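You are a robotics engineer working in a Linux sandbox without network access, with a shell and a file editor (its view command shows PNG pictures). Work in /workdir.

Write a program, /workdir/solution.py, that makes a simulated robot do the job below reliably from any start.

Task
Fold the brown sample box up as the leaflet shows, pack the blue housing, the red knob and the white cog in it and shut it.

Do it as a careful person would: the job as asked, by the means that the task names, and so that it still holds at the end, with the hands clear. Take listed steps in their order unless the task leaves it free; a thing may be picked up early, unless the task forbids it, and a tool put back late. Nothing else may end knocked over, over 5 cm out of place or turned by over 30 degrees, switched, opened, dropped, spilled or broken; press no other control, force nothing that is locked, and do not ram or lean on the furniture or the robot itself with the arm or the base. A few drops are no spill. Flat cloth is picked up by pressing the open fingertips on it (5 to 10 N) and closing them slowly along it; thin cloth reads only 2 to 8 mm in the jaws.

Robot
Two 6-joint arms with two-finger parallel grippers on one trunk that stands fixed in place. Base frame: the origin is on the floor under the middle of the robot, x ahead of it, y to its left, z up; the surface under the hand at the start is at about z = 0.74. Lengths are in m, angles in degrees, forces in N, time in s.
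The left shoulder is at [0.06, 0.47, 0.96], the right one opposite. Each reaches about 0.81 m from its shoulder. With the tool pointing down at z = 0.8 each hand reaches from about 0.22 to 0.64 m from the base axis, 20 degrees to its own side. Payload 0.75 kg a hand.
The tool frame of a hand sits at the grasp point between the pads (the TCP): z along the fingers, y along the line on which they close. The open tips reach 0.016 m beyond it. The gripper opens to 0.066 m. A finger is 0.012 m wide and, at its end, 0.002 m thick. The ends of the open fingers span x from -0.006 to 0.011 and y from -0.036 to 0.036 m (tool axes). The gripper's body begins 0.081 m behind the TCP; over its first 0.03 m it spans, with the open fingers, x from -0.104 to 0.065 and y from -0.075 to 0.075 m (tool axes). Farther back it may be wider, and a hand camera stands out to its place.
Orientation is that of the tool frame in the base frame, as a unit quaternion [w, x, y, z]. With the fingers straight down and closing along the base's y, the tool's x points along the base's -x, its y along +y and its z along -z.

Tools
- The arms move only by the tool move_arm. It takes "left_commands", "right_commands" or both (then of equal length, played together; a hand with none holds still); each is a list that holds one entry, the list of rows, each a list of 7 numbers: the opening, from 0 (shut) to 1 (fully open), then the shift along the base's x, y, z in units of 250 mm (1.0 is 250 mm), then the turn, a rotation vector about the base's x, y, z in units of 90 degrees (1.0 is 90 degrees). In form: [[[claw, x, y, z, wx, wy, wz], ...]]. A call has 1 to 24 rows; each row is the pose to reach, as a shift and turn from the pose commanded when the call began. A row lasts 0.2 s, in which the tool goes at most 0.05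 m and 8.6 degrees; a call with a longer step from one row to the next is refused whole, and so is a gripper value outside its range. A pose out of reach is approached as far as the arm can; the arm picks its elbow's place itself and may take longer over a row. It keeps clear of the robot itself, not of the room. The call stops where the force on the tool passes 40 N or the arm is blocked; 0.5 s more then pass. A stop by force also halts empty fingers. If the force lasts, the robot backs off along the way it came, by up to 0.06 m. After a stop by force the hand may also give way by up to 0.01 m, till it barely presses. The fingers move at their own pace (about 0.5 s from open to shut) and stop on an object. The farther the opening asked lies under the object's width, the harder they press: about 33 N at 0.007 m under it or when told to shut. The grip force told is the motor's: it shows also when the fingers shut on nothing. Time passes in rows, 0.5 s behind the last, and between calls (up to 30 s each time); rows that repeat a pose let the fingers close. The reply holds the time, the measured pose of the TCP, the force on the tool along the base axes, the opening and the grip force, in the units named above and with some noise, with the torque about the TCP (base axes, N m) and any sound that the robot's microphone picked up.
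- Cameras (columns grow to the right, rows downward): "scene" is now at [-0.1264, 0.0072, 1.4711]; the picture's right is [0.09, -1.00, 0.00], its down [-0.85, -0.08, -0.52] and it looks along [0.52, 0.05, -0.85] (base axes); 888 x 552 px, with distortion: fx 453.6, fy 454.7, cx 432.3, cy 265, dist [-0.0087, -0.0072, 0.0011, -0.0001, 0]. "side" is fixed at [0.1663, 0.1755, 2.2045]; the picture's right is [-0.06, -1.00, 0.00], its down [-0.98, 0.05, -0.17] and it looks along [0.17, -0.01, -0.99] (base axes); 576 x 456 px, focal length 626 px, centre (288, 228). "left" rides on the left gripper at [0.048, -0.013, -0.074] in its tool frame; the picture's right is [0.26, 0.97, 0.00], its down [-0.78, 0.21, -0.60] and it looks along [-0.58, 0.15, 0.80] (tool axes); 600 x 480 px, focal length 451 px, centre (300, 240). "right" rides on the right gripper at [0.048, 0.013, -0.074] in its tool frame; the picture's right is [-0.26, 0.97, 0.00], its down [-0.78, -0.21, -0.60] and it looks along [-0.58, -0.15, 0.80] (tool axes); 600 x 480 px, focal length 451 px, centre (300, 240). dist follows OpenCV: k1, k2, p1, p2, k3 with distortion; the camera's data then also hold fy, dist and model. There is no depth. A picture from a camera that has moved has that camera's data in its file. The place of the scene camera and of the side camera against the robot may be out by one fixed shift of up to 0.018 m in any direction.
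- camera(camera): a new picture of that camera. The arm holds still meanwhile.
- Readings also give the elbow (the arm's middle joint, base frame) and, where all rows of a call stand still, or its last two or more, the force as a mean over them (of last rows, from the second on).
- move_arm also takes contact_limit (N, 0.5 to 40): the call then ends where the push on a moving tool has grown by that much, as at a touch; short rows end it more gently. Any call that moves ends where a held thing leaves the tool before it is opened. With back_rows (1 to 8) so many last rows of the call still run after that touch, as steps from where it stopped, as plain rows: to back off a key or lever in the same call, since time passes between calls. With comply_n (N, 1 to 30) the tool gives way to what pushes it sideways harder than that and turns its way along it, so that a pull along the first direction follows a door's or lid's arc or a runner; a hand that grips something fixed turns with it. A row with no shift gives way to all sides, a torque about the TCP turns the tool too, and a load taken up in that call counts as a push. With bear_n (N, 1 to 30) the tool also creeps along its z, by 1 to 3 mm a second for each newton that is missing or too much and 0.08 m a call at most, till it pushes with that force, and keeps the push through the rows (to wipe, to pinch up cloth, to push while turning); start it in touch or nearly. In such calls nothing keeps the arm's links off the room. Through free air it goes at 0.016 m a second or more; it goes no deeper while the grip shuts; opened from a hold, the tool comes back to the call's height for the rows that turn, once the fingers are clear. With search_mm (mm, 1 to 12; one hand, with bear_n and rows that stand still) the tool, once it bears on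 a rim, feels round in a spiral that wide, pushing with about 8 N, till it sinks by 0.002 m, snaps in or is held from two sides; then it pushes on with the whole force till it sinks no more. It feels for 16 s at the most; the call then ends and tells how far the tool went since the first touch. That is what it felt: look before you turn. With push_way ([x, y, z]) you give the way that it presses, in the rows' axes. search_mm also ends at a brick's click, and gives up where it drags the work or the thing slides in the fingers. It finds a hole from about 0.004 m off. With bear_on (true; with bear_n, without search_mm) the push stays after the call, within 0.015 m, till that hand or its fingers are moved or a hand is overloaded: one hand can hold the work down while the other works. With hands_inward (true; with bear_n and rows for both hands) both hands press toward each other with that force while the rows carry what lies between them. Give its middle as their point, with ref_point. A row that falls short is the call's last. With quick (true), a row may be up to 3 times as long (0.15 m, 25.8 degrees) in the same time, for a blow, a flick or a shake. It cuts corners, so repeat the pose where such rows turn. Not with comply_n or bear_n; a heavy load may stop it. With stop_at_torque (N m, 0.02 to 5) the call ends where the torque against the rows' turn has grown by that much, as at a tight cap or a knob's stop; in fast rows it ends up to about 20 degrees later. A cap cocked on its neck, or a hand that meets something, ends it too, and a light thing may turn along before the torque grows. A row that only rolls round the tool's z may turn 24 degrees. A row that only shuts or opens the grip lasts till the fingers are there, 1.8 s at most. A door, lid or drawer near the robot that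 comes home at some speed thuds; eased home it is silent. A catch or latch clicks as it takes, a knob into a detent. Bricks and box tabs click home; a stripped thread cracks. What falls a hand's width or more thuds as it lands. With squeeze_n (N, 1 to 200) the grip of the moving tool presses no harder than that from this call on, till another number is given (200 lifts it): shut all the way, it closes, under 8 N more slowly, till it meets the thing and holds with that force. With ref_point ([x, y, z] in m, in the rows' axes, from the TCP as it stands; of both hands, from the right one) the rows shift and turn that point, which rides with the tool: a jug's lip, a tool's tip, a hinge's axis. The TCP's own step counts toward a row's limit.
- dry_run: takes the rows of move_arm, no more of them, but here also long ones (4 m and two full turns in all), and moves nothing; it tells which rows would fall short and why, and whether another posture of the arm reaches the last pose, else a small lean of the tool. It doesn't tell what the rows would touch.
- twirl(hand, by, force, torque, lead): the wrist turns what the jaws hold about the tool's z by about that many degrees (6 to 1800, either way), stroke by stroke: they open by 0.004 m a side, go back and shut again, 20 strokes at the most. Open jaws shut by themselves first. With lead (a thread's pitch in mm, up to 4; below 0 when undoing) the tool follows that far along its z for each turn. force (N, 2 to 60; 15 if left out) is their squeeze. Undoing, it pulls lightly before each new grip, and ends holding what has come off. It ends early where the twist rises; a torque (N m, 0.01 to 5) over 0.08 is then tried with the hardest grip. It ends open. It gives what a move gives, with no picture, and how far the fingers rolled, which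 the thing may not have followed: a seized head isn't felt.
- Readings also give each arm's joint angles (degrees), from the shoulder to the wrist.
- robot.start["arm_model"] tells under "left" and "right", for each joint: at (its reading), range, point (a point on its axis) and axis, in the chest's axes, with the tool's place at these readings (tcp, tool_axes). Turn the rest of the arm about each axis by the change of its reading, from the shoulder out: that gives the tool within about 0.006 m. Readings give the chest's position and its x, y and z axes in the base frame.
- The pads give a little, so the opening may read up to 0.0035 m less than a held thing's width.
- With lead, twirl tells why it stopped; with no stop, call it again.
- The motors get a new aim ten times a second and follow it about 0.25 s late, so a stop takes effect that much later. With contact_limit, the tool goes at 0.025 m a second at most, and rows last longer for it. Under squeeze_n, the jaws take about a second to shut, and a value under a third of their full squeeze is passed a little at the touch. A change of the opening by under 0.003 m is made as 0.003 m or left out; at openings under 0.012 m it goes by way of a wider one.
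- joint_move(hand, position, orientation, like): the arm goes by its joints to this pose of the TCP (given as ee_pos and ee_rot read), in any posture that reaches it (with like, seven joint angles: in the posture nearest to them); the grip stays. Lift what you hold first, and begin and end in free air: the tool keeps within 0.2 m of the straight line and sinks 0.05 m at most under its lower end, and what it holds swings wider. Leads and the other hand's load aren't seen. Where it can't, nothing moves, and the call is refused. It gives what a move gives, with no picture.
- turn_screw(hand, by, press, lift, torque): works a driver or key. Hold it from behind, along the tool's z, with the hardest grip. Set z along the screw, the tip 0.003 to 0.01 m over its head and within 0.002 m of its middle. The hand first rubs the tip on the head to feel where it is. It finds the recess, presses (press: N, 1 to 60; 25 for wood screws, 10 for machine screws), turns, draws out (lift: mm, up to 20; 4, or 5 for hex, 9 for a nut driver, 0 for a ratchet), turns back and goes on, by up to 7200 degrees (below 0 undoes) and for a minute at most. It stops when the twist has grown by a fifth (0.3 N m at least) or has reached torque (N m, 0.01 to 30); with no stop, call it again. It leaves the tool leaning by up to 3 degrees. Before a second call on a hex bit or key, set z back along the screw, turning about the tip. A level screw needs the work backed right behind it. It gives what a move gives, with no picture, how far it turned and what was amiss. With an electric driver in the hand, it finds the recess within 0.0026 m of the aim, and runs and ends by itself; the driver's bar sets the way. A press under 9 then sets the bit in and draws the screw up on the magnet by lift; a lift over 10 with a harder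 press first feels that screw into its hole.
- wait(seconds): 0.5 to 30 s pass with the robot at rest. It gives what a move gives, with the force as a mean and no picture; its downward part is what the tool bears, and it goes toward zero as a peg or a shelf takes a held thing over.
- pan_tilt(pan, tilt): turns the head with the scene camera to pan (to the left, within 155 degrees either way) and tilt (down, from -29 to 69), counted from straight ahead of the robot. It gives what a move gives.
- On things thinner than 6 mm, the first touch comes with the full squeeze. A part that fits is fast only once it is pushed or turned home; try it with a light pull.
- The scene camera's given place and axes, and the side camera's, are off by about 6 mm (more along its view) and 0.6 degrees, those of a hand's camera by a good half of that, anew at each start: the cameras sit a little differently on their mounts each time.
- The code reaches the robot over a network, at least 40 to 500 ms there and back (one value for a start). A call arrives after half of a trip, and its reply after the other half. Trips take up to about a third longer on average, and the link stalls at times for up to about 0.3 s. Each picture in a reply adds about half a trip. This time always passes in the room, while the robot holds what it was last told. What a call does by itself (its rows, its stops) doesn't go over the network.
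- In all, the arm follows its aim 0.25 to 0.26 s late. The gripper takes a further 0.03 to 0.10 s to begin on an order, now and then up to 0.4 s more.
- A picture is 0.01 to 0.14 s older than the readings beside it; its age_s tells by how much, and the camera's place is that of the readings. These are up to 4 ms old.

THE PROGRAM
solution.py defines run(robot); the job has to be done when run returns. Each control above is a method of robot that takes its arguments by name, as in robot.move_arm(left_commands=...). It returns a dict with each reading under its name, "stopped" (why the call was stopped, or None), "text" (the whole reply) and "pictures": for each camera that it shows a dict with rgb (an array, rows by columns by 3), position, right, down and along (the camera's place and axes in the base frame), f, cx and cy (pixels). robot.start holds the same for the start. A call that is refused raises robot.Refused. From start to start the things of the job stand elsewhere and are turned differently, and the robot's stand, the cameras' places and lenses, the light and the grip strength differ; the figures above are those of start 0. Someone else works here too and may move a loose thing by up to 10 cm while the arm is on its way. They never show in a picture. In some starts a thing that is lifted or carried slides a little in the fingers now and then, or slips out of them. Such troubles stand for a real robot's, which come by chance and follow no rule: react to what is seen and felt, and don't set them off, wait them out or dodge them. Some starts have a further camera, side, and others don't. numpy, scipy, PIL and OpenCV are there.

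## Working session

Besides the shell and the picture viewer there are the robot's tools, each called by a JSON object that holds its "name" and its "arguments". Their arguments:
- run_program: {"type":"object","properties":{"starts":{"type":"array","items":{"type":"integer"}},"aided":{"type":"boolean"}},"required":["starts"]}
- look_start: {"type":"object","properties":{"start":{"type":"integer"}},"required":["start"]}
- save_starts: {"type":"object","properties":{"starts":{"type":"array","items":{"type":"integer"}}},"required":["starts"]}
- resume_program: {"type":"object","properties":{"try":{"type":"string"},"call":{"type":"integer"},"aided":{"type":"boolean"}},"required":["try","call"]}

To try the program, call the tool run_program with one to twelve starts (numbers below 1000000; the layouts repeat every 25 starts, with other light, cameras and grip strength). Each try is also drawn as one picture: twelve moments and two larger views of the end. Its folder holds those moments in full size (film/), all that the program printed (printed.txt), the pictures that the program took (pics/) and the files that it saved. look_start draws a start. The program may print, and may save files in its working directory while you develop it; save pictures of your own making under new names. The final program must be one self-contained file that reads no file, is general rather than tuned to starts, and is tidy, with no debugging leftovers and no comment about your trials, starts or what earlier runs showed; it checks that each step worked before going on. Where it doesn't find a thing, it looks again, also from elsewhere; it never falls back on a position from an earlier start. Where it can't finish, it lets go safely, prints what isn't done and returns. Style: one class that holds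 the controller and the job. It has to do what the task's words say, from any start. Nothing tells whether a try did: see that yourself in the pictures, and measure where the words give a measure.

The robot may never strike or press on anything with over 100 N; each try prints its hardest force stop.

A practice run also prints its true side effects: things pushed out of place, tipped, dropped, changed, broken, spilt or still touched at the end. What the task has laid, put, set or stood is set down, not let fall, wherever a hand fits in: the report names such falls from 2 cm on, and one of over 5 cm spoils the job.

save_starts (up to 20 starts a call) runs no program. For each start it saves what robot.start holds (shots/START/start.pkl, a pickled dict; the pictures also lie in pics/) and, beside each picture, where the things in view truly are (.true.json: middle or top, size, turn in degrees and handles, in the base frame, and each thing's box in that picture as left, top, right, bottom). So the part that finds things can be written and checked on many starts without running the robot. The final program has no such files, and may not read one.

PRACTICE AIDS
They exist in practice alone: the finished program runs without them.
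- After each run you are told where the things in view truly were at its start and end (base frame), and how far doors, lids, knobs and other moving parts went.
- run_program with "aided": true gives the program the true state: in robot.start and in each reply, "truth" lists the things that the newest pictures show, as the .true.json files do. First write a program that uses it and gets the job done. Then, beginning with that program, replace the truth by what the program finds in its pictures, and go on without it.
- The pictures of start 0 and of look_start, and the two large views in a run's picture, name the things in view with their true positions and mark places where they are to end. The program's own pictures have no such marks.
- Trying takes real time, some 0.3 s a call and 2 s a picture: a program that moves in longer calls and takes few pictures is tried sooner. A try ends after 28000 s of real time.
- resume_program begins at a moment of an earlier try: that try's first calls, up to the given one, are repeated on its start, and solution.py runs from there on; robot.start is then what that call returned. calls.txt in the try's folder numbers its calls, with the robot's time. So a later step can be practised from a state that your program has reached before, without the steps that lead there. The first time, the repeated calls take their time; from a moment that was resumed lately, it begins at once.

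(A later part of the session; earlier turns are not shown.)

```bash
cd /workdir; sed -n 300,560p src/e_skill.py
```

```text
        self.note('nudged')
        self.x[POSE] = pushed(self.x[POSE], o.point, o.way, o.length)
        self.let_go(hand)

    def slide_box(self, name, goal):
        """Takes the box by an upright wall and slides it as far towards a pose as one grip allows."""
        def pose(o, share):
            x = self.x.copy()
            x[POSE] = self.on_way(goal, share)
            c, way, _, axis = crease(x, name, o.along)
            R = across(np.cross(UP, axis), axis, o.side, o.lean, self.angle(name) - 90)
            return tip_at(c + way * 0.026, R), R, 0.02, x

        def keys(o):
            return [pose(o, o.share * t) for t in (0, 0.5, 1)]

        o = self.choose(keys, lambda o: abs(o.along) / 150 + abs(o.lean) / 60 + 4 * (1 - o.share), hand=HANDS,
                        along=(0, 40, -40), side=(1, -1), lean=(0, 15, -15, 30, -30, 40, -40), share=(1, 0.7, 0.4))
        hand = o.hand
        self.park(OTHER[hand])
        self.approach(hand, *pose(o, 0)[:2], 0.04, 0.05)
        self.go(hand, *pose(o, 0)[:2], step=0.02, hold=1)
        self.settle(hand)
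        self.go(hand, opening=0, hold=5, squeeze_n=15)
        self.move(hand, [pose(o, share)[:2] for share in np.linspace(0, o.share, 9)[1:]], step=0.012, turn=3, hold=1)
        self.x[POSE] = self.on_way(goal, o.share)
        self.go(hand, opening=0.04, hold=2)
        self.rise(hand, 0.06)

    def grip_front(self, hand, work):
        """Clamps the front wall from the side, clear of the lid's way and of the other hand."""
        def pose(o, back=0.0):
            c, _, normal, axis = crease(self.x, 'front wall', o.along)
            R = across(normal, axis, o.side, o.lean, 0)
            return tip_at(c - normal * 0.0034 + UP * o.height, R) - R[:, 2] * back, R

        def keys(o):
            return ([(*pose(o), 0.01, key[3]) for key in work]
                    + [(*pose(o, back), 0.022, work[-1][3]) for back in (0, 0.03, 0.07)])

        o = self.choose(keys, lambda o: abs(o.along) / 300 + abs(o.lean) / 100 + o.height * 20, self.balls(OTHER[hand], work),
                        hand=[hand], along=(-55, -45, -30, 30, 45, 55), side=(1, -1), height=(0.024, 0.032),
                        lean=(30, -30, 40, -40, 48, -48, 55, -55))
        self.approach(hand, *pose(o, 0.06), 0.04, 0)
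        self.go(hand, *pose(o), step=0.02, hold=1)
        self.settle(hand)
        self.go(hand, opening=0, hold=5, squeeze_n=25)

    def back_off(self, hand, opening, distance):
        arm = self.arms[hand]
        self.go(hand, opening=opening, hold=2)
        self.go(hand, arm.p - arm.R[:, 2] * distance, push=NONE, step=0.025)
        self.park(hand)

    def raise_lid(self, hand):
        """Takes the lid by its flap and bends it up far enough for a finger to get under it."""
        start, flap = np.array([self.angle('back wall'), self.angle('lid')]), self.angle('lid flap')

        def pose(o, t):
            wall, lid = start + ((38, 10) - start) * t
            x = bent(self.x, {'back wall': wall, 'lid': lid, 'lid flap': flap - 6 * t})
            c, way, _, axis = crease(x, 'lid flap', o.along)
            R = across(np.cross(UP, axis), axis, o.side, o.lean, wall + lid + flap - 6 * t - 90)
            return tip_at(c + way * 0.02, R), R, 0.004, x

        o = self.choose(lambda o: [pose(o, t) for t in (0, 0.5, 1)], lambda o: abs(o.along) / 100 + abs(o.lean) / 40,
                        self.balls(OTHER[hand]), hand=[hand], along=(0, 25, -25), side=(1, -1), lean=(0, 15, -15, 30, -30))
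        p, R = pose(o, 0)[:2]
        self.approach(hand, p - R[:, 2] * 0.05, R, 0.03, 0)
        self.go(hand, *pose(o, 0)[:2], step=0.02, hold=1)
        self.settle(hand)
        self.go(hand, opening=0, hold=5, squeeze_n=15)
        self.move(hand, [pose(o, t)[:2] for t in np.linspace(0, 1, 11)[1:]], hold=1)
        self.dwell(5)
        self.move(hand, [pose(o, t)[:2] for t in np.linspace(1, 0.35, 6)[1:]])
        self.assume({'back wall': 11, 'lid': 0}, 3)
        self.back_off(hand, 0.03, 0.05)

    def on_lid(self, o, stage):
        """The pose in which shut fingertips bear on the lid from behind."""
        wall, lid, radius, lean = stage
        x = bent(self.x, {'back wall': wall, 'lid': lid})
        c, way, normal, _ = crease(x, 'lid', 0)
        R = aim(self.x[2] / RAD - 90 + o.turn, lean, o.roll)
        return c + way * radius * MM + normal * 0.004 - R[:, 2] * TIP, R, 0, x

    def swing_lid(self, shut):
        """One hand clamps the front wall while the other pushes the lid up from behind: upright, or on over the box."""
        wall, lid = self.angle('back wall'), self.angle('lid')
        start = (wall - 3, lid - 5, 130, 55) if wall + lid > 14 else (9, -4, 135, 55)
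        route = [(40, 14, 135, 55), (70, 18, 130, 55), (90, 22, 125, 50)] + [(90, 46, 122, 45)] * shut
        rising = between([start] + [(a, max(b, lid + 4), *rest) for a, b, *rest in route if a > wall + 5], 3)
        closing = between([rising[-1], (90, 66, 112, 40)], 3) if shut else []
        o = self.choose(lambda o: [self.on_lid(o, stage) for stage in (rising + closing)[::3]],
                        lambda o: abs(o.turn) / 40 + abs(o.roll) / 200, hand=HANDS, turn=(0, 15, -15, 30, -30),
                        roll=(0, 45, -45, 90, -90))
        hand = o.hand
        self.park(hand)
        self.grip_front(OTHER[hand], [self.on_lid(o, stage) for stage in rising[::3]])
        self.expected = {'back wall': (0, 50, 90), 'lid': (0, 40 if shut else 6, 90)}
        if wall + lid <= 14:
            self.raise_lid(hand)
        p, R = self.on_lid(o, rising[0])[:2]
        self.approach(hand, p + rot_z(self.x[2]) @ [0, 0.05, 0], R, 0, 0)
        self.go(hand, *self.on_lid(o, rising[0])[:2], step=0.02, hold=1)
        self.move(hand, [self.on_lid(o, stage)[:2] for stage in rising[1:]], step=0.02, hold=1)
        self.note('lid')
        if shut:
            self.x = self.on_lid(o, rising[-1])[3]
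            self.back_off(OTHER[hand], 0.022, 0.08)
            self.move(hand, [self.on_lid(o, stage)[:2] for stage in closing[1:]], step=0.012, hold=1)
            self.x = self.on_lid(o, closing[-1])[3]
            self.tuck_flap(OTHER[hand])
        else:
            self.dwell(5)
            self.move(hand, [self.on_lid(o, stage)[:2] for stage in rising[:0:-1] if stage[0] > 35], step=0.02)
            self.x = bent(self.x, {'back wall': 50, 'lid': 6})
            self.back_off(hand, 0, 0.04)
            self.back_off(OTHER[hand], 0.022, 0.08)

    def tuck_flap(self, hand):
        """Takes the lid over, one finger on it and one on its flap, and tucks that in while the other hand backs the box."""
        backer, ahead, rest, lid = OTHER[hand], self.x[2] / RAD - 90, self.angle('lid flap'), self.angle('lid')

        def straddle(o, lid, flap, radius, width=0.052, lift=0.0):
            x = bent(self.x, {'back wall': 90, 'lid': lid, 'lid flap': flap})
            c, way, normal, axis = crease(x, 'lid flap', 0)
            _, along, top, _ = crease(x, 'lid', 0)
            tip = c + way * radius * MM + normal * CARD / 2
            depth = (c - tip) @ top + CARD / 2
            R = rot(axis * (np.arcsin(depth / width) + lift * RAD)) @ frame(-top, -along * o.side)
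            return tip_at(tip, R, -o.side * width / 2), R, width, x

        def pressing(o, lid):
            x = bent(self.x, {'back wall': 90, 'lid': lid, 'lid flap': 92})
            R = aim(ahead, 3, 90 * -o.side)
            return tip_at(on_panel(x, 'lid', 0, 240, -1.5), R, o.side * OPEN / 2), R, OPEN, x

        def backing(o, back=0.0):
            R = aim(ahead, o.lean, o.roll)
            return on_panel(self.x, 'base', 0, 85 + back, 41) - R @ [0.001, 0, TIP], R, 0, self.x

        o = self.choose(lambda o: [straddle(o, lid, rest, 26, lift=35), straddle(o, 78, 101, 26), pressing(o, 90)],
                        lambda o: 0, hand=[hand], side=(1, -1))
        b = self.choose(lambda b: [backing(b)], lambda b: abs(b.lean - 55) / 40, self.balls(hand, [pressing(o, 90)]),
                        hand=[backer], lean=(45, 55, 65), roll=(90, -90, 0))
        p, R, width, _ = straddle(o, lid, rest, 26, lift=35)
        self.approach(hand, p - R[:, 2] * 0.03, R, width, 0)
        p = straddle(o, lid, rest, 26, lift=35)[0]
        self.go(hand, p + UP * 0.007, R, step=0.015, hold=1)
        self.settle(hand)
        self.go(hand, *straddle(o, lid + 1, rest + 5, 26, lift=30)[:3], step=0.004, hold=1)
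        self.rise(backer, 0.03, step=0.01)
        self.travel(backer, *backing(b, 25)[:3])
        self.settle(backer)
        self.go(backer, *backing(b)[:3], step=0.008, hold=1)
        self.note('backed')
        self.go(hand, *straddle(o, lid + 1, rest + 5, 26)[:3], hold=1)
        for lid, flap, radius in (67, 80, 28), (67, 94, 29), (68, 109, 30), (73, 108, 30), (78, 103, 26):
            p, R, _, x = straddle(o, lid, flap, radius)
            push = -crease(x, 'lid flap', 0)[2] * np.interp(flap, [rest, 104], [0, 6])
            self.go(hand, p, R, None, push, step=0.005, hold=1)
            self.go(backer, push=-push * [1, 1, 0])
            self.note('tuck')
        self.go(backer, push=NONE)
        self.go(hand, *pressing(o, 79)[:3], -UP * 2, step=0.005, hold=2)
        self.note('eased')
        self.move(hand, [(*pressing(o, 85)[:3], -UP * 4), (*pressing(o, 90)[:3], -UP * 5)], step=0.005, hold=2)
        self.x = bent(pressing(o, 90)[3], {'lid flap': 80})
        self.expected = {'back wall': (30, 90, 90), 'lid': (18, 90, 96)}
        self.dwell(5)
        self.let_go(hand)
        self.note('free')
        self.back_off(backer, 0, 0.04)
        self.park(hand)

    def transfer(self, name, spots):
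        """Picks an item up and sets it down on the best of some spots, carrying it as low as can be."""
        item, oblong = self.items.pop(name), name == 'housing'

        def pose(o, spot=None, height=ITEMS[name].grip):
            point = np.r_[item.centre[:2], self.floor(item.centre)] if spot is None else spot
            ahead = self.heading(o.hand, point)
            if spot is None and oblong:
                ahead += (item.yaw / RAD - ahead + 90) % 180 - 90
            R = aim(ahead + (o.turn if spot is None else o.spin), o.lean)
            p = point - R[:, 2] * 0.012
            p[2] = tip_at(point + UP * height, R)[2]
            return p, R

        o = self.choose(lambda o: [(*pose(o), OPEN, self.x), (*pose(o, spots[o.spot]), ITEMS[name].width + 0.01, self.x)],
                        lambda o: o.spot / 10 + abs(o.turn) / 200 + abs(o.spin) / 200 + abs(o.lean) / 40, hand=HANDS,
                        spot=range(len(spots)), turn=(0, 180) if oblong else (0, 30, -30, 60, -60, 90, -90),
                        spin=(0, 20, -20, 40, -40, 65, -65, 90, -90), lean=(0, 10, -10, 20, -20, 30, 40))
        hand, arm, planned = o.hand, self.arms[o.hand], item
        self.items[name], (p, R) = item, pose(o)
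        self.park(OTHER[hand])
        self.travel(hand, p + R @ [0.025, 0, -0.065], R, OPEN)
        self.settle(hand)
        item = self.sight_item(name, self.picture(hand))
        if not item or np.linalg.norm(item.centre - planned.centre) > 0.03:
            raise RuntimeError(f'the {name} is not where it was seen')
        p, R = min((pose(SimpleNamespace(**{**vars(o), 'turn': o.turn + turn}), None, 0) for turn in (0, 180)),
                   key=lambda grasp: np.linalg.norm(rotvec(grasp[1] @ R.T)))
        self.go(hand, p - R[:, 2] * 0.035, R, step=0.02, hold=1)
        self.settle(hand)
        self.go(hand, p, step=0.012)
        floor = self.feel_floor(hand)
        self.note(f'floor {floor * 1e3:.0f}')
        if floor > 0.009:
            raise RuntimeError(f'a finger came down on the {name}')
        self.go(hand, p + UP * (floor + ITEMS[name].grip), push=NONE, hold=1)
        self.go(hand, opening=0, hold=5, squeeze_n=20)
        self.note('gripped')
        if arm.width < 0.01:
            raise RuntimeError(f'the {name} was not caught')
        self.held = hand
        del self.items[name]
        self.carry(hand, item, spots[o.spot], *pose(o, spots[o.spot]))
        item.centre = spots[o.spot] + UP * 0.01
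        self.items[name] = item
        self.set_down(hand)

    def carry(self, hand, item, spot, p1, R1):
        arm, start = self.arms[hand], np.r_[item.centre[:2], self.floor(item.centre)]
        ring = np.array([[np.cos(a), np.sin(a), 0, 0] for a in np.arange(10) * np.pi / 5] + [[0] * 4]) * item.radius
        route, heights, swing = [], [], rotvec(R1 @ arm.R.T)
        for t in np.linspace(0, 1, int(np.linalg.norm(p1 - arm.p) / 0.015) + 3):
            p, R = arm.p + (p1 - arm.p) * t, rot(swing * t) @ arm.R
            balls = np.vstack([hand_balls(arm, p, R, arm.width), ring + [*(start + (spot - start) * t), 0]])
            route.append((p, R))
            tight = [h for h in np.arange(0.008, 0.26, 0.006) if card_gap(panel_frames(self.x), balls + [0, 0, h, 0]).min() < 0.01]
            free = [h for h in np.arange(0.014, 0.12, 0.006) if self.room(balls + [0, 0, h, 0]).min() > 0.008]
            heights.append(max(max(tight, default=0) + 0.006, min(free, default=0.06)))
        heights = [max(heights[max(0, i - 1):i + 2]) for i in range(len(heights))]
        self.move(hand, [(p + UP * h, R) for (p, R), h in zip(route, heights)], step=0.025, hold=1, loose=False)
        self.settle(hand)
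        self.go(hand, p1, step=0.012, hold=1, loose=False)
        if arm.width < 0.01:
            raise RuntimeError('the item slipped from the fingers')

    def set_down(self, hand):
        self.feel_floor(hand)
        self.note('set down')
        self.go(hand, opening=min(OPEN, self.arms[hand].width + 0.01), push=NONE, hold=2)
        self.held = None
        self.rise(hand, 0.07, step=0.025)

    def floor(self, point):
        """The height of what lies under a point: the table, or the box's bottom."""
        return TABLE + CARD * (card_gap(panel_frames(self.x), np.array([[*point[:2], TABLE, 0]]))[0] < MM)
```

```bash
cd /workdir; cat src/f_job.py; cat src/dev.py; cat build.py
```

```text
    # ------------------------------------------------------------ the job

    def station(self, x, y, margin):
        """A pose for the box square to the robot: near x, y, but a margin behind the table's edge and off the leaflet."""
        foot, facing, half = self.leaflet
        way = 1 if np.cos(self.x[2]) > 0 else -1
        low, high = self.table.front + margin, foot[0] - abs(facing[1]) * half - 0.165
        return np.array([np.clip(x, low, high) if low < high else (low + high) / 2, y * way, np.pi / 2 * (1 - way)])

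    def make_room(self, goal):
        """Moves the items that lie in the box's way to a goal to places that it never comes near; tells if any was."""
        def gap(poses, centre, radius):
            balls = np.array([[*point[:2], TABLE, radius] for point in centre])
            return np.min([card_gap(panel_frames(np.r_[pose, self.x[ANGLES]]), balls) for pose in poses], axis=0)

        way = [self.on_way(goal, share) for share in np.linspace(0, 1, 9)]
        later, moved = way + [self.station(*station) for station in STATIONS.values()], False
        for name in ITEMS:
            if name not in self.items:
                self.search(name)
            item = self.items[name]
            if self.packed(name) or gap(way, [item.centre], item.radius)[0] > 0.025:
                continue
            spots = np.array(list(product(np.arange(self.table.front + 0.06, 0.6, 0.03),
                                          np.arange(max(self.table.right + 0.05, -0.48), 0.5, 0.03), [TABLE])))
            others = np.array([[*other.centre, other.radius] for other in self.items.values() if other is not item])
            balls = np.c_[spots + UP * 0.05, np.full(len(spots), item.radius)]
            spare = np.minimum.reduce([gap(later, spots, item.radius), ball_gap(balls, others) - 0.025, self.room(balls) + 0.03])
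            effort = np.linalg.norm(spots - item.centre, axis=1) + 1.5 * np.abs(spots[:, 0] - 0.4) + over((0.045 - spare) * 40)
            self.transfer(name, spots[np.argsort(effort)[:6]])
            self.survey()
            moved = True
        return moved

    def effort(self, name):
        """How hard a side is to fold where the blank lies."""
        rim = on_edges(panel_frames(bent(self.x, {name: 45})))
        cramped = self.room(np.insert(rim[rim[:, 2] > TABLE + 0.02], 3, 0, axis=1)).min() < 0.005
        plans = self.plan_edge(name, lambda o, shape: self.at_edge(o, name, shape, 0), self.path([name], [153]), 7)
        return 20 * cramped - 2 * self.raised(name) + self.prised[name] / 3 + sum(o.cost for o in plans)

    def square_up(self):
        """Nudges the flat blank until both arms can work well on one of its sides."""
        for _ in range(10):
            self.make_room(self.x[POSE])
            goal = self.station(*STATIONS['flat'])
            off = np.abs(np.r_[goal[:2] - self.x[:2], wrap(goal[2] - self.x[2])])
            if (off < [0.09, 0.05, 15 * RAD]).all() or min(map(self.effort, SIDES)) < 2.8:
                return
            o = self.plan_nudge(goal)
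            if not self.make_room(pushed(self.x[POSE], o.point, o.way, o.length)):
                self.nudge(o)
                self.survey()

    def bring(self, station):
        """Slides the box to where the arms can do the next step."""
        walls = [name for name in SIDES if self.angle(name) > 60]
        if not walls:
            return self.square_up()
        if station == 'side':
            station = 'far side' if crease(self.x, min(SIDES, key=self.angle), 0)[0][0] > self.x[0] else 'near side'
        for _ in range(5):
            goal = self.station(*STATIONS[station])
            self.make_room(goal)
            if np.linalg.norm(goal[:2] - self.x[:2]) < 0.015 and abs(wrap(goal[2] - self.x[2])) < 6 * RAD:
                return
            self.slide_box(min(walls, key=lambda name: crease(self.x, name, 0)[0][0]), goal)
            self.survey()

    def raised(self, name):
        """Whether a flap's edge is far enough off the table for a finger to get a hold on it."""
        c, way, _, _ = crease(self.x, name, 0)
        return c[2] + way[2] * FLAPS[name].length * MM > TABLE + CARD / 2 + 0.004

    def lift(self, name, creases, angles, force):
        if not self.raised(name):
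            self.prise(name, self.path(creases, angles), force * min(1 + 0.15 * self.prised[name], 1.4))
            self.survey()
        return self.raised(name)

    def fold_flap(self, name, goal, dwell, **options):
        if self.lift(name, [name], [29], 18):
            self.sweep(name, self.path([name], [goal]), dwell, **options)

    def fold_side(self):
        standing = max(map(self.angle, SIDES)) > 60
        self.fold_flap(min(SIDES, key=self.angle if standing else self.effort), 163, 6)

    def fold_front(self):
        if self.angle('front wall') > 38:
            self.roll_front()
        elif self.lift('inner wall', FRONT, (10, 7, 22), 14):
            self.raise_front()

    def pack(self, name):
        self.search(name)
        if not self.packed(name):
            u, v = ITEMS[name].place
            self.transfer(name, [on_panel(self.x, 'base', u, v, 1.5)])

    def packed(self, name):
        item = self.items.get(name)
        if item is None or self.angle(*FRONT) < 250:
            return False
        u, v, _ = (item.centre - on_panel(self.x, 'base', 0, 0)) @ rot_z(self.x[2])
        return abs(u) < 0.08 and abs(v) < 0.07

    def steps(self):
        """The steps of the job: what each does, where, how it is done and how it is known to be done."""
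        def bent_to(name, angle):
            return lambda: self.angle(name) > angle

        steps = [('fold one side', 'side', self.fold_side, lambda: max(map(self.angle, SIDES)) > 80),
                 ('fold the other side', 'side', self.fold_side, lambda: min(map(self.angle, SIDES)) > 79)]
        steps += [(f'fold the {name}', 'front', partial(self.fold_ear, name), bent_to(name, 72)) for name in EARS]
        steps += [('lock the front wall', 'front', self.fold_front, lambda: self.angle(*FRONT) > 250)]
        steps += [(f'fold the {name}', 'wings', partial(self.fold_flap, name, 155, 6), bent_to(name, 82)) for name in WINGS]
        steps += [('fold the lid flap', 'wings', partial(self.fold_flap, 'lid flap', 100, 4, tilts=(-15, 0, -25)),
                   bent_to('lid flap', 36)),
                  ('raise the back wall', 'lid', partial(self.swing_lid, False), bent_to('back wall', 30))]
        steps += [(f'pack the {name}', 'lid', partial(self.pack, name), partial(self.packed, name)) for name in ITEMS]
        return steps + [('shut the lid', 'lid', partial(self.swing_lid, True), lambda: self.angle('back wall', 'lid') > 168)]

    def prepare(self):
        self.read(self.robot.pan_tilt(pan=0, tilt=55))
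        self.map_table(self.survey(range(0, 360, 3)))
        for hand in HANDS:
            self.calibrate(hand)
            self.park(hand)
        self.map_table(self.survey())

    def recover(self):
        """Sets down what is held, lets go of the box and takes the hands away."""
        for hand, arm in self.arms.items():
            if self.held == hand and arm.width > 0.01:
                self.go(hand, tip_at(np.r_[arm.p[:2], TABLE + 0.01], arm.R), opening=0, contact_limit=8)
                self.set_down(hand)
            elif not arm.parked:
                self.go(hand, opening=max(arm.opening, min(arm.width + 0.015, OPEN)), push=NONE, hold=2)
                self.go(hand, arm.p - arm.R[:, 2] * 0.03 + UP * 0.03, step=0.015)
        self.held = None

    def achieve(self, station, work, done):
        for _ in range(6):
            if done():
                break
            try:
                self.bring(station)
                work()
            except (RuntimeError, self.robot.Refused) as trouble:
                print(f'Trying again: {trouble}.')
                self.recover()
            self.survey()
        return done()

    def run(self):
        todo = [('find the box', None, None, None)]
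        try:
            self.prepare()
            todo = self.steps()
            while todo and self.achieve(*todo[0][1:]):
                self.mark(todo[0][0])
                todo.pop(0)
        except (RuntimeError, self.robot.Refused) as trouble:
            print(f'Giving up: {trouble}.')
            self.give_up()
        print('Not done: ' + ', '.join(step[0] for step in todo) + '.' if todo else 'The box is folded, packed and shut.')

    def give_up(self):
        try:
            self.recover()
            for hand in HANDS:
                self.park(hand)
        except (RuntimeError, self.robot.Refused) as trouble:
            print(f'The hands could not be taken away: {trouble}.')


def run(robot):
    BoxPacker(robot).run()

import pickle, base64, time, traceback
np.set_printoptions(suppress=True,linewidth=200,precision=2)
SH={'left front ear':'lfe','right front ear':'rfe','left back ear':'lbe','right back ear':'rbe','left side':'ls','right side':'rs','front wall':'fw','wall top':'wt','inner wall':'iw','back wall':'bw','lid':'lid','left lid wing':'lw','right lid wing':'rw','lid flap':'fl'}
FULL={'housing':'blue housing','knob':'red knob','cog':'white cog'}
def say(*a): print(*a,file=open('notes.txt','a'))
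class Tap:
    def __init__(s,r,job): s.r,s.job,s.start,s.Refused=r,job,r.start,r.Refused
    def __getattr__(s,n):
        def f(**kw):
            r=getattr(s.r,n)(**kw); s.job.tap(n,r); return r
        return f
class Stop(Exception): pass
class Dev(BoxPacker):
    def __init__(s,robot,state=None):
        s.T={}; s.calls=0; s.log=[]; s.shown={}; s.step=0; s.wrong=0; s.tap('start',robot.start); s.calls=0
        if state: s.__dict__.update(pickle.loads(base64.b64decode(state))); s.robot=Tap(robot,s); s.log=[]
        else: BoxPacker.__init__(s,Tap(robot,s))
    def tap(s,n,r):
        s.calls+=1
        if r.get('stopped') and n!='start': say('   STOP',n,r['stopped'][:90])
        for t in r.get('truth') or []: s.T[t['name']]=t
        for l in r.get('text','').split('\n'):
            if any(k in l for k in('click','thud','sound','crack')) and n!='start': say('   SOUND',l[:150])
        s.log.append({k:v for k,v in r.items() if k!='pictures'}|{'call':s.calls,'cams':{c:{k:v for k,v in p.items() if k!='rgb'} for c,p in r.get('pictures',{}).items()},'T':dict(s.T),
          'state':pickle.dumps({k:v for k,v in s.__dict__.items() if k in('x','spread','arms','items','leaflet','table','expected')}) if n=='camera' else None})
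    def true_x(s):
        x=np.zeros(17); b=s.T.get('brown sample box')
        if b: x[:3]=[*b['centre'][:2],b['yaw']*RAD]
        for n,t in s.T.items():
            if 'now' in t and n[17:] in INDEX: x[slot(n[17:])]=t['now']*RAD
        return x
    def errs(s):
        d=s.x[SHAPE]-s.true_x()
        return f"err {d[0]*1e3:.0f},{d[1]*1e3:.0f},{wrap(d[2])/RAD:.1f} "+' '.join(f'{SH[n]}{d[slot(n)]/RAD:+.0f}' for n in NAMES[1:] if abs(d[slot(n)])>4*RAD)+f' w{s.wrong:.2f}'
    def note(s,tag=''):
        b=s.T.get('brown sample box'); x=s.true_x() if b else s.x; out=[]
        for n in NAMES[1:]:
            a=x[slot(n)]/RAD
            if abs(a-s.shown.get(n,0))>1.5: out.append(f'{SH[n]}={a:.0f}'); s.shown[n]=a
        hs=[f"{h[0]}:e{','.join(f'{v:.0f}' for v in (s.pose(h)[0]-a.p)*1e3+.01)} F{','.join(f'{v:.0f}' for v in a.force+.01)} w{a.width*1e3:.0f}" for h,a in s.arms.items() if not a.parked]
        say(f"[{s.calls}] {tag}",*hs,*out,f"@{x[0]*1e3:.0f},{x[1]*1e3:.0f},{x[2]/RAD:.0f}"+(f" t{b['tilt']}" if b and b['tilt'] else ''),s.errs() if b and tag in('survey','look') else '')
    def move(s,hand,waypoints,**k):
        if sys._getframe(1).f_code.co_name not in TRACE or len(waypoints)<4: return BoxPacker.move(s,hand,waypoints,**k)
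        n=len(waypoints); st=max(1,n//8); cuts=[*range(0,n,st),n]
        if 'tail' in TRACE:
            if not k.get('hold'): return BoxPacker.move(s,hand,waypoints,**k)
            cuts=[0,*range(max(n-4,1),n+1)]
        for i,j in zip(cuts,cuts[1:]): BoxPacker.move(s,hand,waypoints[i:j],**k); s.note(f'.{j}')
    def dwell(s,t):
        s.note('peak'); BoxPacker.dwell(s,t)
    def look(s,p,*a,**k):
        ok=BoxPacker.look(s,p,*a,**k)
        if p['camera'] in HANDS and (not ok or s.wrong>.08 or VERBOSE): s.note('look')
        return ok
    def sight_item(s,n,p):
        it=BoxPacker.sight_item(s,n,p); t=s.T.get(FULL[n])
        if t and (not it or np.linalg.norm((it.centre-t['centre'])[:2])>.012): say('   item',n,p['camera'],it and ((it.centre-t['centre'])[:2]*1e3).round(),np.array(t['centre']))
        return it
    def tell(s,o): return ' '.join(f'{k[:4]}={v:.3g}' if not isinstance(v,str) else v for k,v in o.__dict__.items() if k not in('floor','spot','point','way'))
    def choose(s,*a,**k):
        o=BoxPacker.choose(s,*a,**k)
        if o and sys._getframe(1).f_code.co_name not in('plan_hold','plan','<listcomp>') and (VERBOSE or o.cost>2.5): say('   ',sys._getframe(1).f_code.co_name,s.tell(o))
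        return o
    def plan(s,*a,**k):
        o,h=BoxPacker.plan(s,*a,**k)
        if sys._getframe(2).f_code.co_name!='effort' and (VERBOSE or o.cost+h.cost>4): say('   ',sys._getframe(2).f_code.co_name,s.tell(o),'|',s.tell(h))
        return o,h
    def recover(s):
        s.note('TROUBLE '+str(sys.exc_info()[1])[:80]+str([(f.name,f.lineno) for f in traceback.extract_tb(sys.exc_info()[2])][-4:-1])); BoxPacker.recover(s)
    def prepare(s):
        if not STATE: BoxPacker.prepare(s); say('   ',s.table,s.leaflet); s.mark('prepared')
    def steps(s):
        L=BoxPacker.steps(s)
        return L[max(s.step-1,0):]
    def achieve(s,station,work,done):
        n=[0]
        def w():
            n[0]+=1
            if n[0]>TRIES: raise Stop('tries')
            work()
        return BoxPacker.achieve(s,station,w,done)
    def mark(s,tag):
        s.step+=1; say(f'== {s.step} [{s.calls}] {tag}'); pickle.dump({k:v for k,v in s.__dict__.items() if k not in('robot','log')},open(f'state_{s.step}.pkl','wb'))
        if s.step>=TO: raise Stop('end')
import sys
def run(robot):
    j=Dev(robot,STATE)
    try: j.run()
    except Stop as e: print('stop',e,'step',j.step)
    except Exception as e: print(repr(e)[:300],[(f.name,f.lineno) for f in traceback.extract_tb(e.__traceback__)][-4:]); j.note('fail')
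    pickle.dump(j.log,open('log.pkl','wb'))
import sys,base64,glob,pickle,re,os
"""build.py final | TO [run FROM]   (run like 063_start4; steps are numbered, 1=prepared ... 16=shut)"""
src=''.join(open(f).read() for f in sorted(glob.glob('src/[a-f]_*.py')))
if sys.argv[1]=='final':
    open('solution.py','w').write(''.join(l for l in src.splitlines(True) if not re.search(r'self\.(note|mark)\(|# dev',l))); sys.exit()
state=None
if len(sys.argv)>3:
    f=glob.glob(f'runs/{sys.argv[2]}*/state_{sys.argv[3]}.pkl')[0]; raw=open(f,'rb').read(); state=base64.b64encode(raw).decode()
    print(f,'call',pickle.loads(raw)['calls'])
open('solution.py','w').write(src+open('src/dev.py').read()+f'\nSTATE={state!r}\nVERBOSE={bool(os.environ.get("V"))}\nTRACE={os.environ.get("TRACE","").split()}\nTO={sys.argv[1]}\nTRIES={os.environ.get("TRIES",4)}\n')
```

```bash
cd /workdir; cat src/b_image.py
```

```text
def cut_edges(step=0.004):
    """Points along the blank's cut edges: their panels, flat coordinates and outward normals."""
    rows = []
    for i, outline in enumerate(OUTLINES):
        for a, b in zip(outline, np.roll(outline, -1, 0)):
            count = max(1, int(np.linalg.norm(b - a) / step))
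            normal = unit([b[1] - a[1], a[0] - b[0]])
            points = a + np.outer((np.arange(count) + 0.5) / count, b - a)
            beyond = np.broadcast_to(points + normal * 3e-4, (len(NAMES), count, 2))
            rows += [(i, *p, 0, *normal, 0) for p in points[(flat_depth(beyond) > 0).all(0)]]
    rows = np.array(rows)
    return rows[:, 0].astype(int), rows[:, 1:4], rows[:, 4:]


EDGE_PANELS, EDGE_POINTS, EDGE_NORMALS = cut_edges()


def on_edges(frames, points=EDGE_POINTS):
    return np.einsum('nij,nj->ni', frames[0][EDGE_PANELS], points) + frames[1][EDGE_PANELS]


def first_hit(frames, eye, points):
    """The share of the way from the eye to each point at which card is met, and the panel that is met."""
    turns, shifts = frames
    start = np.einsum('pj,pjk->pk', eye - shifts, turns)[:, None]
    way = (points - eye) @ turns
    slope = np.where(np.abs(way[..., 2]) < 1e-9, 1e-9, way[..., 2])
    share = (np.sign(start[..., 2]) * CARD / 2 - start[..., 2]) / slope
    share[(share <= 0) | (flat_depth(start[..., :2] + share[..., None] * way[..., :2]) > 0)] = np.inf
    return share.min(0), np.where(np.isfinite(share.min(0)), share.argmin(0), -1)


# ---------------------------------------------------------------- pictures

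def camera_axes(picture):
    u, _, vt = np.linalg.svd(np.column_stack([picture['right'], picture['down'], picture['along']]))
    return u @ vt


def project(picture, eye, axes, points):
    d = (points - eye) @ axes
    z = np.maximum(d[:, 2], 1e-3)
    x, y = d[:, 0] / z, d[:, 1] / z
    if picture.get('dist') is not None:
        k1, k2, p1, p2, k3 = picture['dist']
        r2 = np.minimum(x * x + y * y, 3)
        k = 1 + r2 * (k1 + r2 * (k2 + r2 * k3))
        x, y = x * k + 2 * p1 * x * y + p2 * (r2 + 2 * x * x), y * k + p1 * (r2 + 2 * y * y) + 2 * p2 * x * y
    return np.c_[picture['cx'] + picture['f'] * x, picture['cy'] + picture.get('fy', picture['f']) * y]


def rays(picture, axes, pixels):
    lens = np.array([[picture['f'], 0, picture['cx']], [0, picture.get('fy', picture['f']), picture['cy']], [0, 0, 1]])
    dist = np.zeros(5) if picture.get('dist') is None else np.array(picture['dist'], float)
    flat = cv2.undistortPoints(np.array(pixels, float).reshape(-1, 1, 2), lens, dist)
    return np.c_[flat[:, 0], np.ones(len(flat))] @ axes.T


def on_level(eye, ways, height):
    """Where lines from the eye meet a level."""
    return eye + ways * ((height - eye[2]) / np.minimum(ways[:, 2], -1e-6))[:, None]


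def balanced(rgb):
    """A picture without its colour cast, as judged from its darkest parts."""
    pixels = cv2.blur(rgb, (5, 5))[::3, ::3].reshape(-1, 3).astype(float)
    grey = pixels[pixels.sum(1) <= np.percentile(pixels.sum(1), 15)].mean(0) + 1
    return rgb * (grey.mean() / grey)


def tints(rgb):
    """Pictures of what tells the things apart: colours, and the dashed lines that the card's cut edges make."""
    r, g, b = cv2.split(cv2.GaussianBlur(rgb.astype(np.float32), (0, 0), 0.8))
    brown, around = r - b - np.maximum(r + b - 2 * g, 0), cv2.GaussianBlur(r, (0, 0), 1.0)
    busy = cv2.GaussianBlur(np.abs(cv2.GaussianBlur(rgb[..., 0].astype(np.float32), (0, 0), 0.5) - around), (0, 0), 0.8)
    low, high = np.minimum(np.minimum(r, g), b), np.maximum(np.maximum(r, g), b)
    grey = high - low < 0.28 * high
    return SimpleNamespace(
        brown=brown, card=np.clip((brown / (r + g + b + 40) - 0.06) / 0.025, -1, 1),
        line=np.minimum(busy / (around + 10), 0.15), light=low * grey,
        mat=(g > 1.5 * r + 8) & (g > 0.85 * b), housing=(b > 1.8 * r + 12) & (b > 1.3 * g),
        knob=(r > 1.9 * np.maximum(g, b)) & (g < 1.45 * b + 6) & (r > 35))


def find_edges(image, pixels, normals, reach, mask=None, ridge=False):
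    """The steepest fall (or highest ridge) of an image along each normal within reach of each pixel, and its height."""
    steps = np.arange(-reach - 1.5, reach + 1.6, 0.5)
    line = pixels[:, None] + normals[:, None] * steps[None, :, None]
    at = [line[..., 1], line[..., 0]]
    values = map_coordinates(image, at, order=1, cval=np.nan)
    if mask is not None:
        values[map_coordinates(mask, at, order=0) > 0] = np.nan
    fall = np.nan_to_num(values[:, 2:-2] if ridge else values[:, :-4] - values[:, 4:])
    peak, rows = fall.argmax(1), np.arange(len(fall))
    k = np.clip(peak, 1, fall.shape[1] - 2)
    a, b, c = fall[rows, k - 1], fall[rows, k], fall[rows, k + 1]
    shift = steps[k + 2] + 0.25 * np.clip((a - c) / np.minimum(a - 2 * b + c, -1e-6), -1, 1)
    return pixels + normals * shift[:, None], b * (peak == k)


def across_line(tangents):
    return np.c_[tangents[:, 1], -tangents[:, 0]] / (np.linalg.norm(tangents, axis=1)[:, None] + 1e-12)


def match_edges(picture, tint, mask, eye, axes, x, reach):
    """Points of the cut edges, where each is found in the picture, the normals there, and which of them count."""
    frames = panel_frames(x)
    rim, beyond = on_edges(frames), on_edges(frames, EDGE_POINTS + EDGE_NORMALS * 0.005)
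    inner = first_hit(frames, eye, beyond)[1] >= 0
    face = np.sign(((eye - frames[1]) * frames[0][:, :, 2]).sum(1))[EDGE_PANELS]
    points = EDGE_POINTS + np.outer(face * ~inner, UP * CARD / 2)
    facing = ((beyond - rim) * (eye - rim)).sum(1) > 0.3 * 0.005 * np.linalg.norm(eye - rim, axis=1)
    pixels, ahead, outside = [project(picture, eye, axes, on_edges(frames, points + step))
                              for step in (0, np.cross(UP, EDGE_NORMALS) * 1e-4, EDGE_NORMALS * 0.005)]
    normals = across_line(ahead - pixels)
    outward = ((outside - pixels) * normals).sum(1)
    normals *= np.sign(outward)[:, None]
    found, height = find_edges(tint.brown, pixels, normals, reach, mask)
    seen = (height > 12) & ~inner & (np.abs(outward) > 0.5)
    if picture['camera'] not in HANDS:
        line, depth = find_edges(tint.line, pixels, normals, reach, mask, ridge=True)
        found[inner] = line[inner]
        seen |= inner & facing & (depth > 0.035)
    return points, found, normals, seen & ((rim - eye) @ axes[:, 2] > 0.03) & (first_hit(frames, eye, rim)[0] > 0.97)


def mismatch(picture, tint, mask, eye, axes, x):
    """The share of the box's surroundings in a picture that is card where the state has none, or the other way round."""
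    step = 12 if picture['camera'] in HANDS else 4
    rows, columns = np.nonzero(mask[::step, ::step] == 0)
    rows, columns = rows * step, columns * step
    points = on_level(eye, rays(picture, axes, np.c_[columns, rows]), TABLE - CARD)
    near = (np.linalg.norm(points[:, :2] - x[:2], axis=1) < 0.35) & (points[:, 0] > 0.22)
    expected = first_hit(panel_frames(x), eye, points[near])[1] >= 0
    card = tint.card[rows, columns][near]
    return (expected & (card < -0.9)).sum() / (expected.sum() + 200) + (~expected & (card > 0.9)).sum() / (near.sum() + 200)


def robust_fit(residuals, x, prior, information, scale, free):
    for _ in range(3):
        r = residuals(x)
        slopes = np.zeros((len(r), len(x)))
        for k in free:
            slopes[:, k] = (residuals(x + 1e-5 * np.eye(len(x))[k]) - r) / 1e-5
        weight = 1 / (scale ** 2 + r ** 2) / (1 + (r / scale / 2) ** 2)
        total = slopes.T @ (slopes * weight[:, None]) + information
        x = x - np.linalg.solve(total, slopes.T @ (weight * r) + information @ (x - prior))
    return x, total, r


def finger_edges(width):
    """Points on the fingers' outlines as a hand camera sees them, and the outlines' directions (tool axes)."""
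    points, directions, half = [], [], width / 2 / MM + 0.37
    for s in (1, -1):
        a, b, c = np.array([[6.3, s * half, 16], [-4.2, s * half, 16], [6.3, s * (half + 0.84), 16]])
        for p, q, count in ((b, a, 8), (b + [-3.25, 0, -25], b, 12), (c, c + [5.25, s * 10.25, -25], 12)):
            points += [p + t * (q - p) for t in np.linspace(0.15, 0.85, count)]
            directions += [s * unit(q - p)] * count
    return np.array(points) * MM, np.array(directions)


def finger_mask(picture, mount, width):
    mask = np.zeros(picture['rgb'].shape[:2], np.uint8)
    slices = ((16, -4.2, 6.3, 1), (-35, -11, 18, 23), (-50, -13, 28, 35))
    for s in (1, -1):
        hull = np.array([(x, s * (width / 2 / MM + y), z) for z, x0, x1, y1 in slices for x in (x0, x1) for y in (0, y1)])
        cv2.fillConvexPoly(mask, cv2.convexHull(project(picture, *mount, hull * MM).astype(np.int32)), 1)
    return cv2.dilate(mask, np.ones((9, 9)))


def fit_mount(picture, mount, width):
    """Where a hand camera truly sits, from the dark fingers before the card; None if they are not made out."""
    image = -cv2.GaussianBlur(picture['rgb'][..., 0].astype(np.float32), (0, 0), 1.0)
    points, directions = finger_edges(width)
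    information = np.diag(1 / np.array([0.003, 0.003, 0.006, 0.006, 0.006, 0.006]) ** 2)

    def moved(m):
        return mount[0] + mount[1] @ m[:3], mount[1] @ rot(m[3:])

    m = np.zeros(6)
    for reach in (50, 40, 30, 20, 14, 10, 7, 5, 4, 3):
        pixels = project(picture, *moved(m), points)
        normals = across_line(project(picture, *moved(m), points + directions * 1e-4) - pixels)
        found, height = find_edges(image, pixels, normals, reach)
        seen = height > 10
        m, _, r = robust_fit(lambda m: ((project(picture, *moved(m), points) - found) * normals).sum(1)[seen],
                             m, np.zeros(6), information, max(1, reach / 4), range(6))
    return moved(m) if seen.mean() > 0.7 and np.median(np.abs(r)) < 0.8 else None


# ---------------------------------------------------------------- the table seen from above

CELL = 0.002
MAP_X, MAP_Y = np.arange(0.1, 0.9, CELL), np.arange(-0.76, 0.76, CELL)


def top_view(picture, eye, axes):
    """The tints of a picture laid out on the table: rows along x, columns along y."""
    points = np.stack(np.broadcast_arrays(MAP_X[:, None], MAP_Y, TABLE), -1)
    pixels = project(picture, eye, axes, points.reshape(-1, 3)).astype(np.float32).reshape(*points.shape[:2], 2)
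    view = SimpleNamespace(**{key: cv2.remap(image.astype(np.float32), pixels, None, cv2.INTER_LINEAR)
                              for key, image in vars(tints(picture['rgb'])).items()})
    view.eye, view.rim = eye, eye[0] + (DECK[0] - eye[0]) * (eye[2] - TABLE) / (eye[2] - DECK[1]) + 0.008
    view.card[MAP_X < view.rim] = 0
    view.line = (view.line - 0.022) * cv2.erode((view.card > -0.5).astype(np.uint8), np.ones((7, 7)))
    view.dark = np.median(view.light[100:250, 150:-150][view.light[100:250, 150:-150] > 0])
    return view


def cells(eye, points):
    """Where points appear in the top view (column, row)."""
    return (on_level(eye, points - eye, TABLE)[:, 1::-1] - [MAP_Y[0], MAP_X[0]]) / CELL


def silhouette(view, frames):
    mask = np.zeros(view.card.shape, np.uint8)
    for outline, R, t in zip(OUTLINES, *frames):
        cv2.fillConvexPoly(mask, (cells(view.eye, outline @ R[:, :2].T + t) * 8).astype(np.int32), 1, shift=3)
    return mask


def agreement(view, x):
    """How well a state explains the brown area and the dashed lines of a top view."""
    frames = panel_frames(x)
    rim = on_edges(frames)
    facing = ((on_edges(frames, EDGE_POINTS + EDGE_NORMALS) - rim) * (view.eye - rim)).sum(1) > 0.3
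    rim = rim[facing & (rim[:, 2] > TABLE + 0.008)]
    rim = rim[first_hit(frames, view.eye, rim)[0] > 0.99]
    lines = map_coordinates(view.line, cells(view.eye, rim).T[::-1], order=1)
    return view.card[silhouette(view, frames) > 0].sum() + 100 * lines.sum()


def best_pose(view, x, turns):
    """The state with the box turned and shifted to where its silhouette covers the most card."""
    card, found = cv2.copyMakeBorder(view.card[::2, ::2], 50, 0, 0, 0, cv2.BORDER_CONSTANT), []
    for turn in turns:
        y = x.copy()
        y[2] = wrap(x[2] + turn * RAD)
        mask = silhouette(view, panel_frames(y))[::2, ::2]
        column, row, width, height = cv2.boundingRect(mask)
        template = mask[row:row + height, column:column + width].astype(np.float32)
        _, score, _, at = cv2.minMaxLoc(cv2.matchTemplate(card, template, cv2.TM_CCORR))
        y[:2] += np.array([at[1] - 50 - row, at[0] - column]) * 2 * CELL
        found.append((score, y))
    return max(found, key=lambda entry: entry[0])[1]


def best_bend(view, x, spans):
    """The state with some creases at the angles that the view bears out best, from their (lowest, likely, highest)."""
    step = 3 * len(spans)
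    ranges = [np.r_[np.arange(likely, low - 1, -step), np.arange(likely + step, high + 1, step)]
              for low, likely, high in spans.values()]

    def score(angles):
        surprise = sum(min(abs(angle - span[1]), 30) for angle, span in zip(angles, spans.values()))
        return agreement(view, bent(x, dict(zip(spans, angles)))) - surprise

    return bent(x, dict(zip(spans, max(product(*ranges), key=score))))


def find_leaflet(view):
    """The middle of the leaflet's foot, the way it faces and its half width; None if it is not seen."""
    paper = cv2.morphologyEx((view.light > 1.7 * view.dark).astype(np.uint8), cv2.MORPH_CLOSE, np.ones((5, 5)))
    paper[(MAP_X < 0.35) | (MAP_X > 0.78)] = 0
    paper[:, np.abs(MAP_Y) > 0.55] = 0
    contours = cv2.findContours(paper, cv2.RETR_EXTERNAL, cv2.CHAIN_APPROX_SIMPLE)[0]
    hulls = [cv2.convexHull(contour)[:, 0, ::-1] * CELL + [MAP_X[0], MAP_Y[0]] for contour in contours
             if cv2.contourArea(contour) * CELL ** 2 > 0.008]
    if not hulls:
        return None
    hull = min(hulls, key=lambda hull: hull[:, 0].min())
    hull = cv2.approxPolyDP(hull.astype(np.float32), 0.006, True)[:, 0].astype(float)
    a, b = max(zip(hull, np.roll(hull, -1, 0)), key=lambda side: min(abs(side[0][1] - side[1][1]), 0.2) - sum(side)[0] / 9)
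    along = np.r_[(b - a) * np.sign(b[1] - a[1]), 0]
    return np.r_[(a + b) / 2, TABLE], np.cross(UP, unit(along)), np.linalg.norm(along) / 2 + 0.015


def find_table(view):
    """Where there is surely free table: from its bright front edge or the deck's rim on, and between the mats."""
    rows = (MAP_X > view.rim - 0.01) & (MAP_X < 0.32)
    bright = np.percentile(view.light[rows, 180:-180], 60, axis=1) > 1.2 * view.dark
    mats = MAP_Y[view.mat[(MAP_X > 0.28) & (MAP_X < 0.7)].mean(0) > 0.3]
    return SimpleNamespace(front=MAP_X[rows][bright].max() + 0.002 if bright.any() else view.rim - 0.015,
                           right=mats[mats < -0.3].max(initial=-0.6), left=mats[mats > 0.3].min(initial=0.6))


def find_item(name, picture, eye, axes, near=None):
    """An item's middle and heading from its colour and size in a picture; None if it is not seen."""
    tint, kind = tints(picture['rgb']), ITEMS[name]
    dark = np.percentile(tint.light[tint.light > 0], 40)
    mask = (tint.light > 1.65 * dark if name == 'cog' else getattr(tint, name)).astype(np.uint8)
    best, least = None, 0.45
    for contour in cv2.findContours(mask, cv2.RETR_EXTERNAL, cv2.CHAIN_APPROX_SIMPLE)[0]:
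        hull, area = cv2.convexHull(contour), cv2.contourArea(contour)
        if area < 60 or area < 0.7 * cv2.contourArea(hull):
            continue
        column, row, width, height = cv2.boundingRect(hull)
        seen = on_level(eye, rays(picture, axes, hull), TABLE + 0.01)
        centre = (seen.min(0) + seen.max(0)) / 2
        if (tint.mat[max(row - 8, 0):row + height + 8, max(column - 8, 0):column + width + 8].mean() > 0.3
                or not (0.1 < centre[0] < 0.78 and abs(centre[1]) < 0.68) or np.ptp(seen, axis=0).max() > 0.14):
            continue
        blob = seen[:, :2].astype(np.float32)
        for yaw in np.arange(0, 180, 4 if name == 'housing' else 180) * RAD:
            model = on_level(eye, kind.shape @ rot_z(yaw).T + centre - eye, TABLE + 0.01)
            shift = (seen.min(0) + seen.max(0) - model.min(0) - model.max(0)) / 2
            model = cv2.convexHull((model + shift)[:, :2].astype(np.float32) * 1000)
            common = cv2.intersectConvexConvex(model, blob * 1000)[0]
            misfit = 1 - common / (cv2.contourArea(model) + cv2.contourArea(blob * 1000) - common)
            if near is not None:
                misfit += max(np.linalg.norm(centre - near) - 0.05, 0)
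            if misfit < least:
                best, least = SimpleNamespace(centre=centre + shift, yaw=yaw, radius=kind.radius, misfit=misfit), misfit
    return best
```

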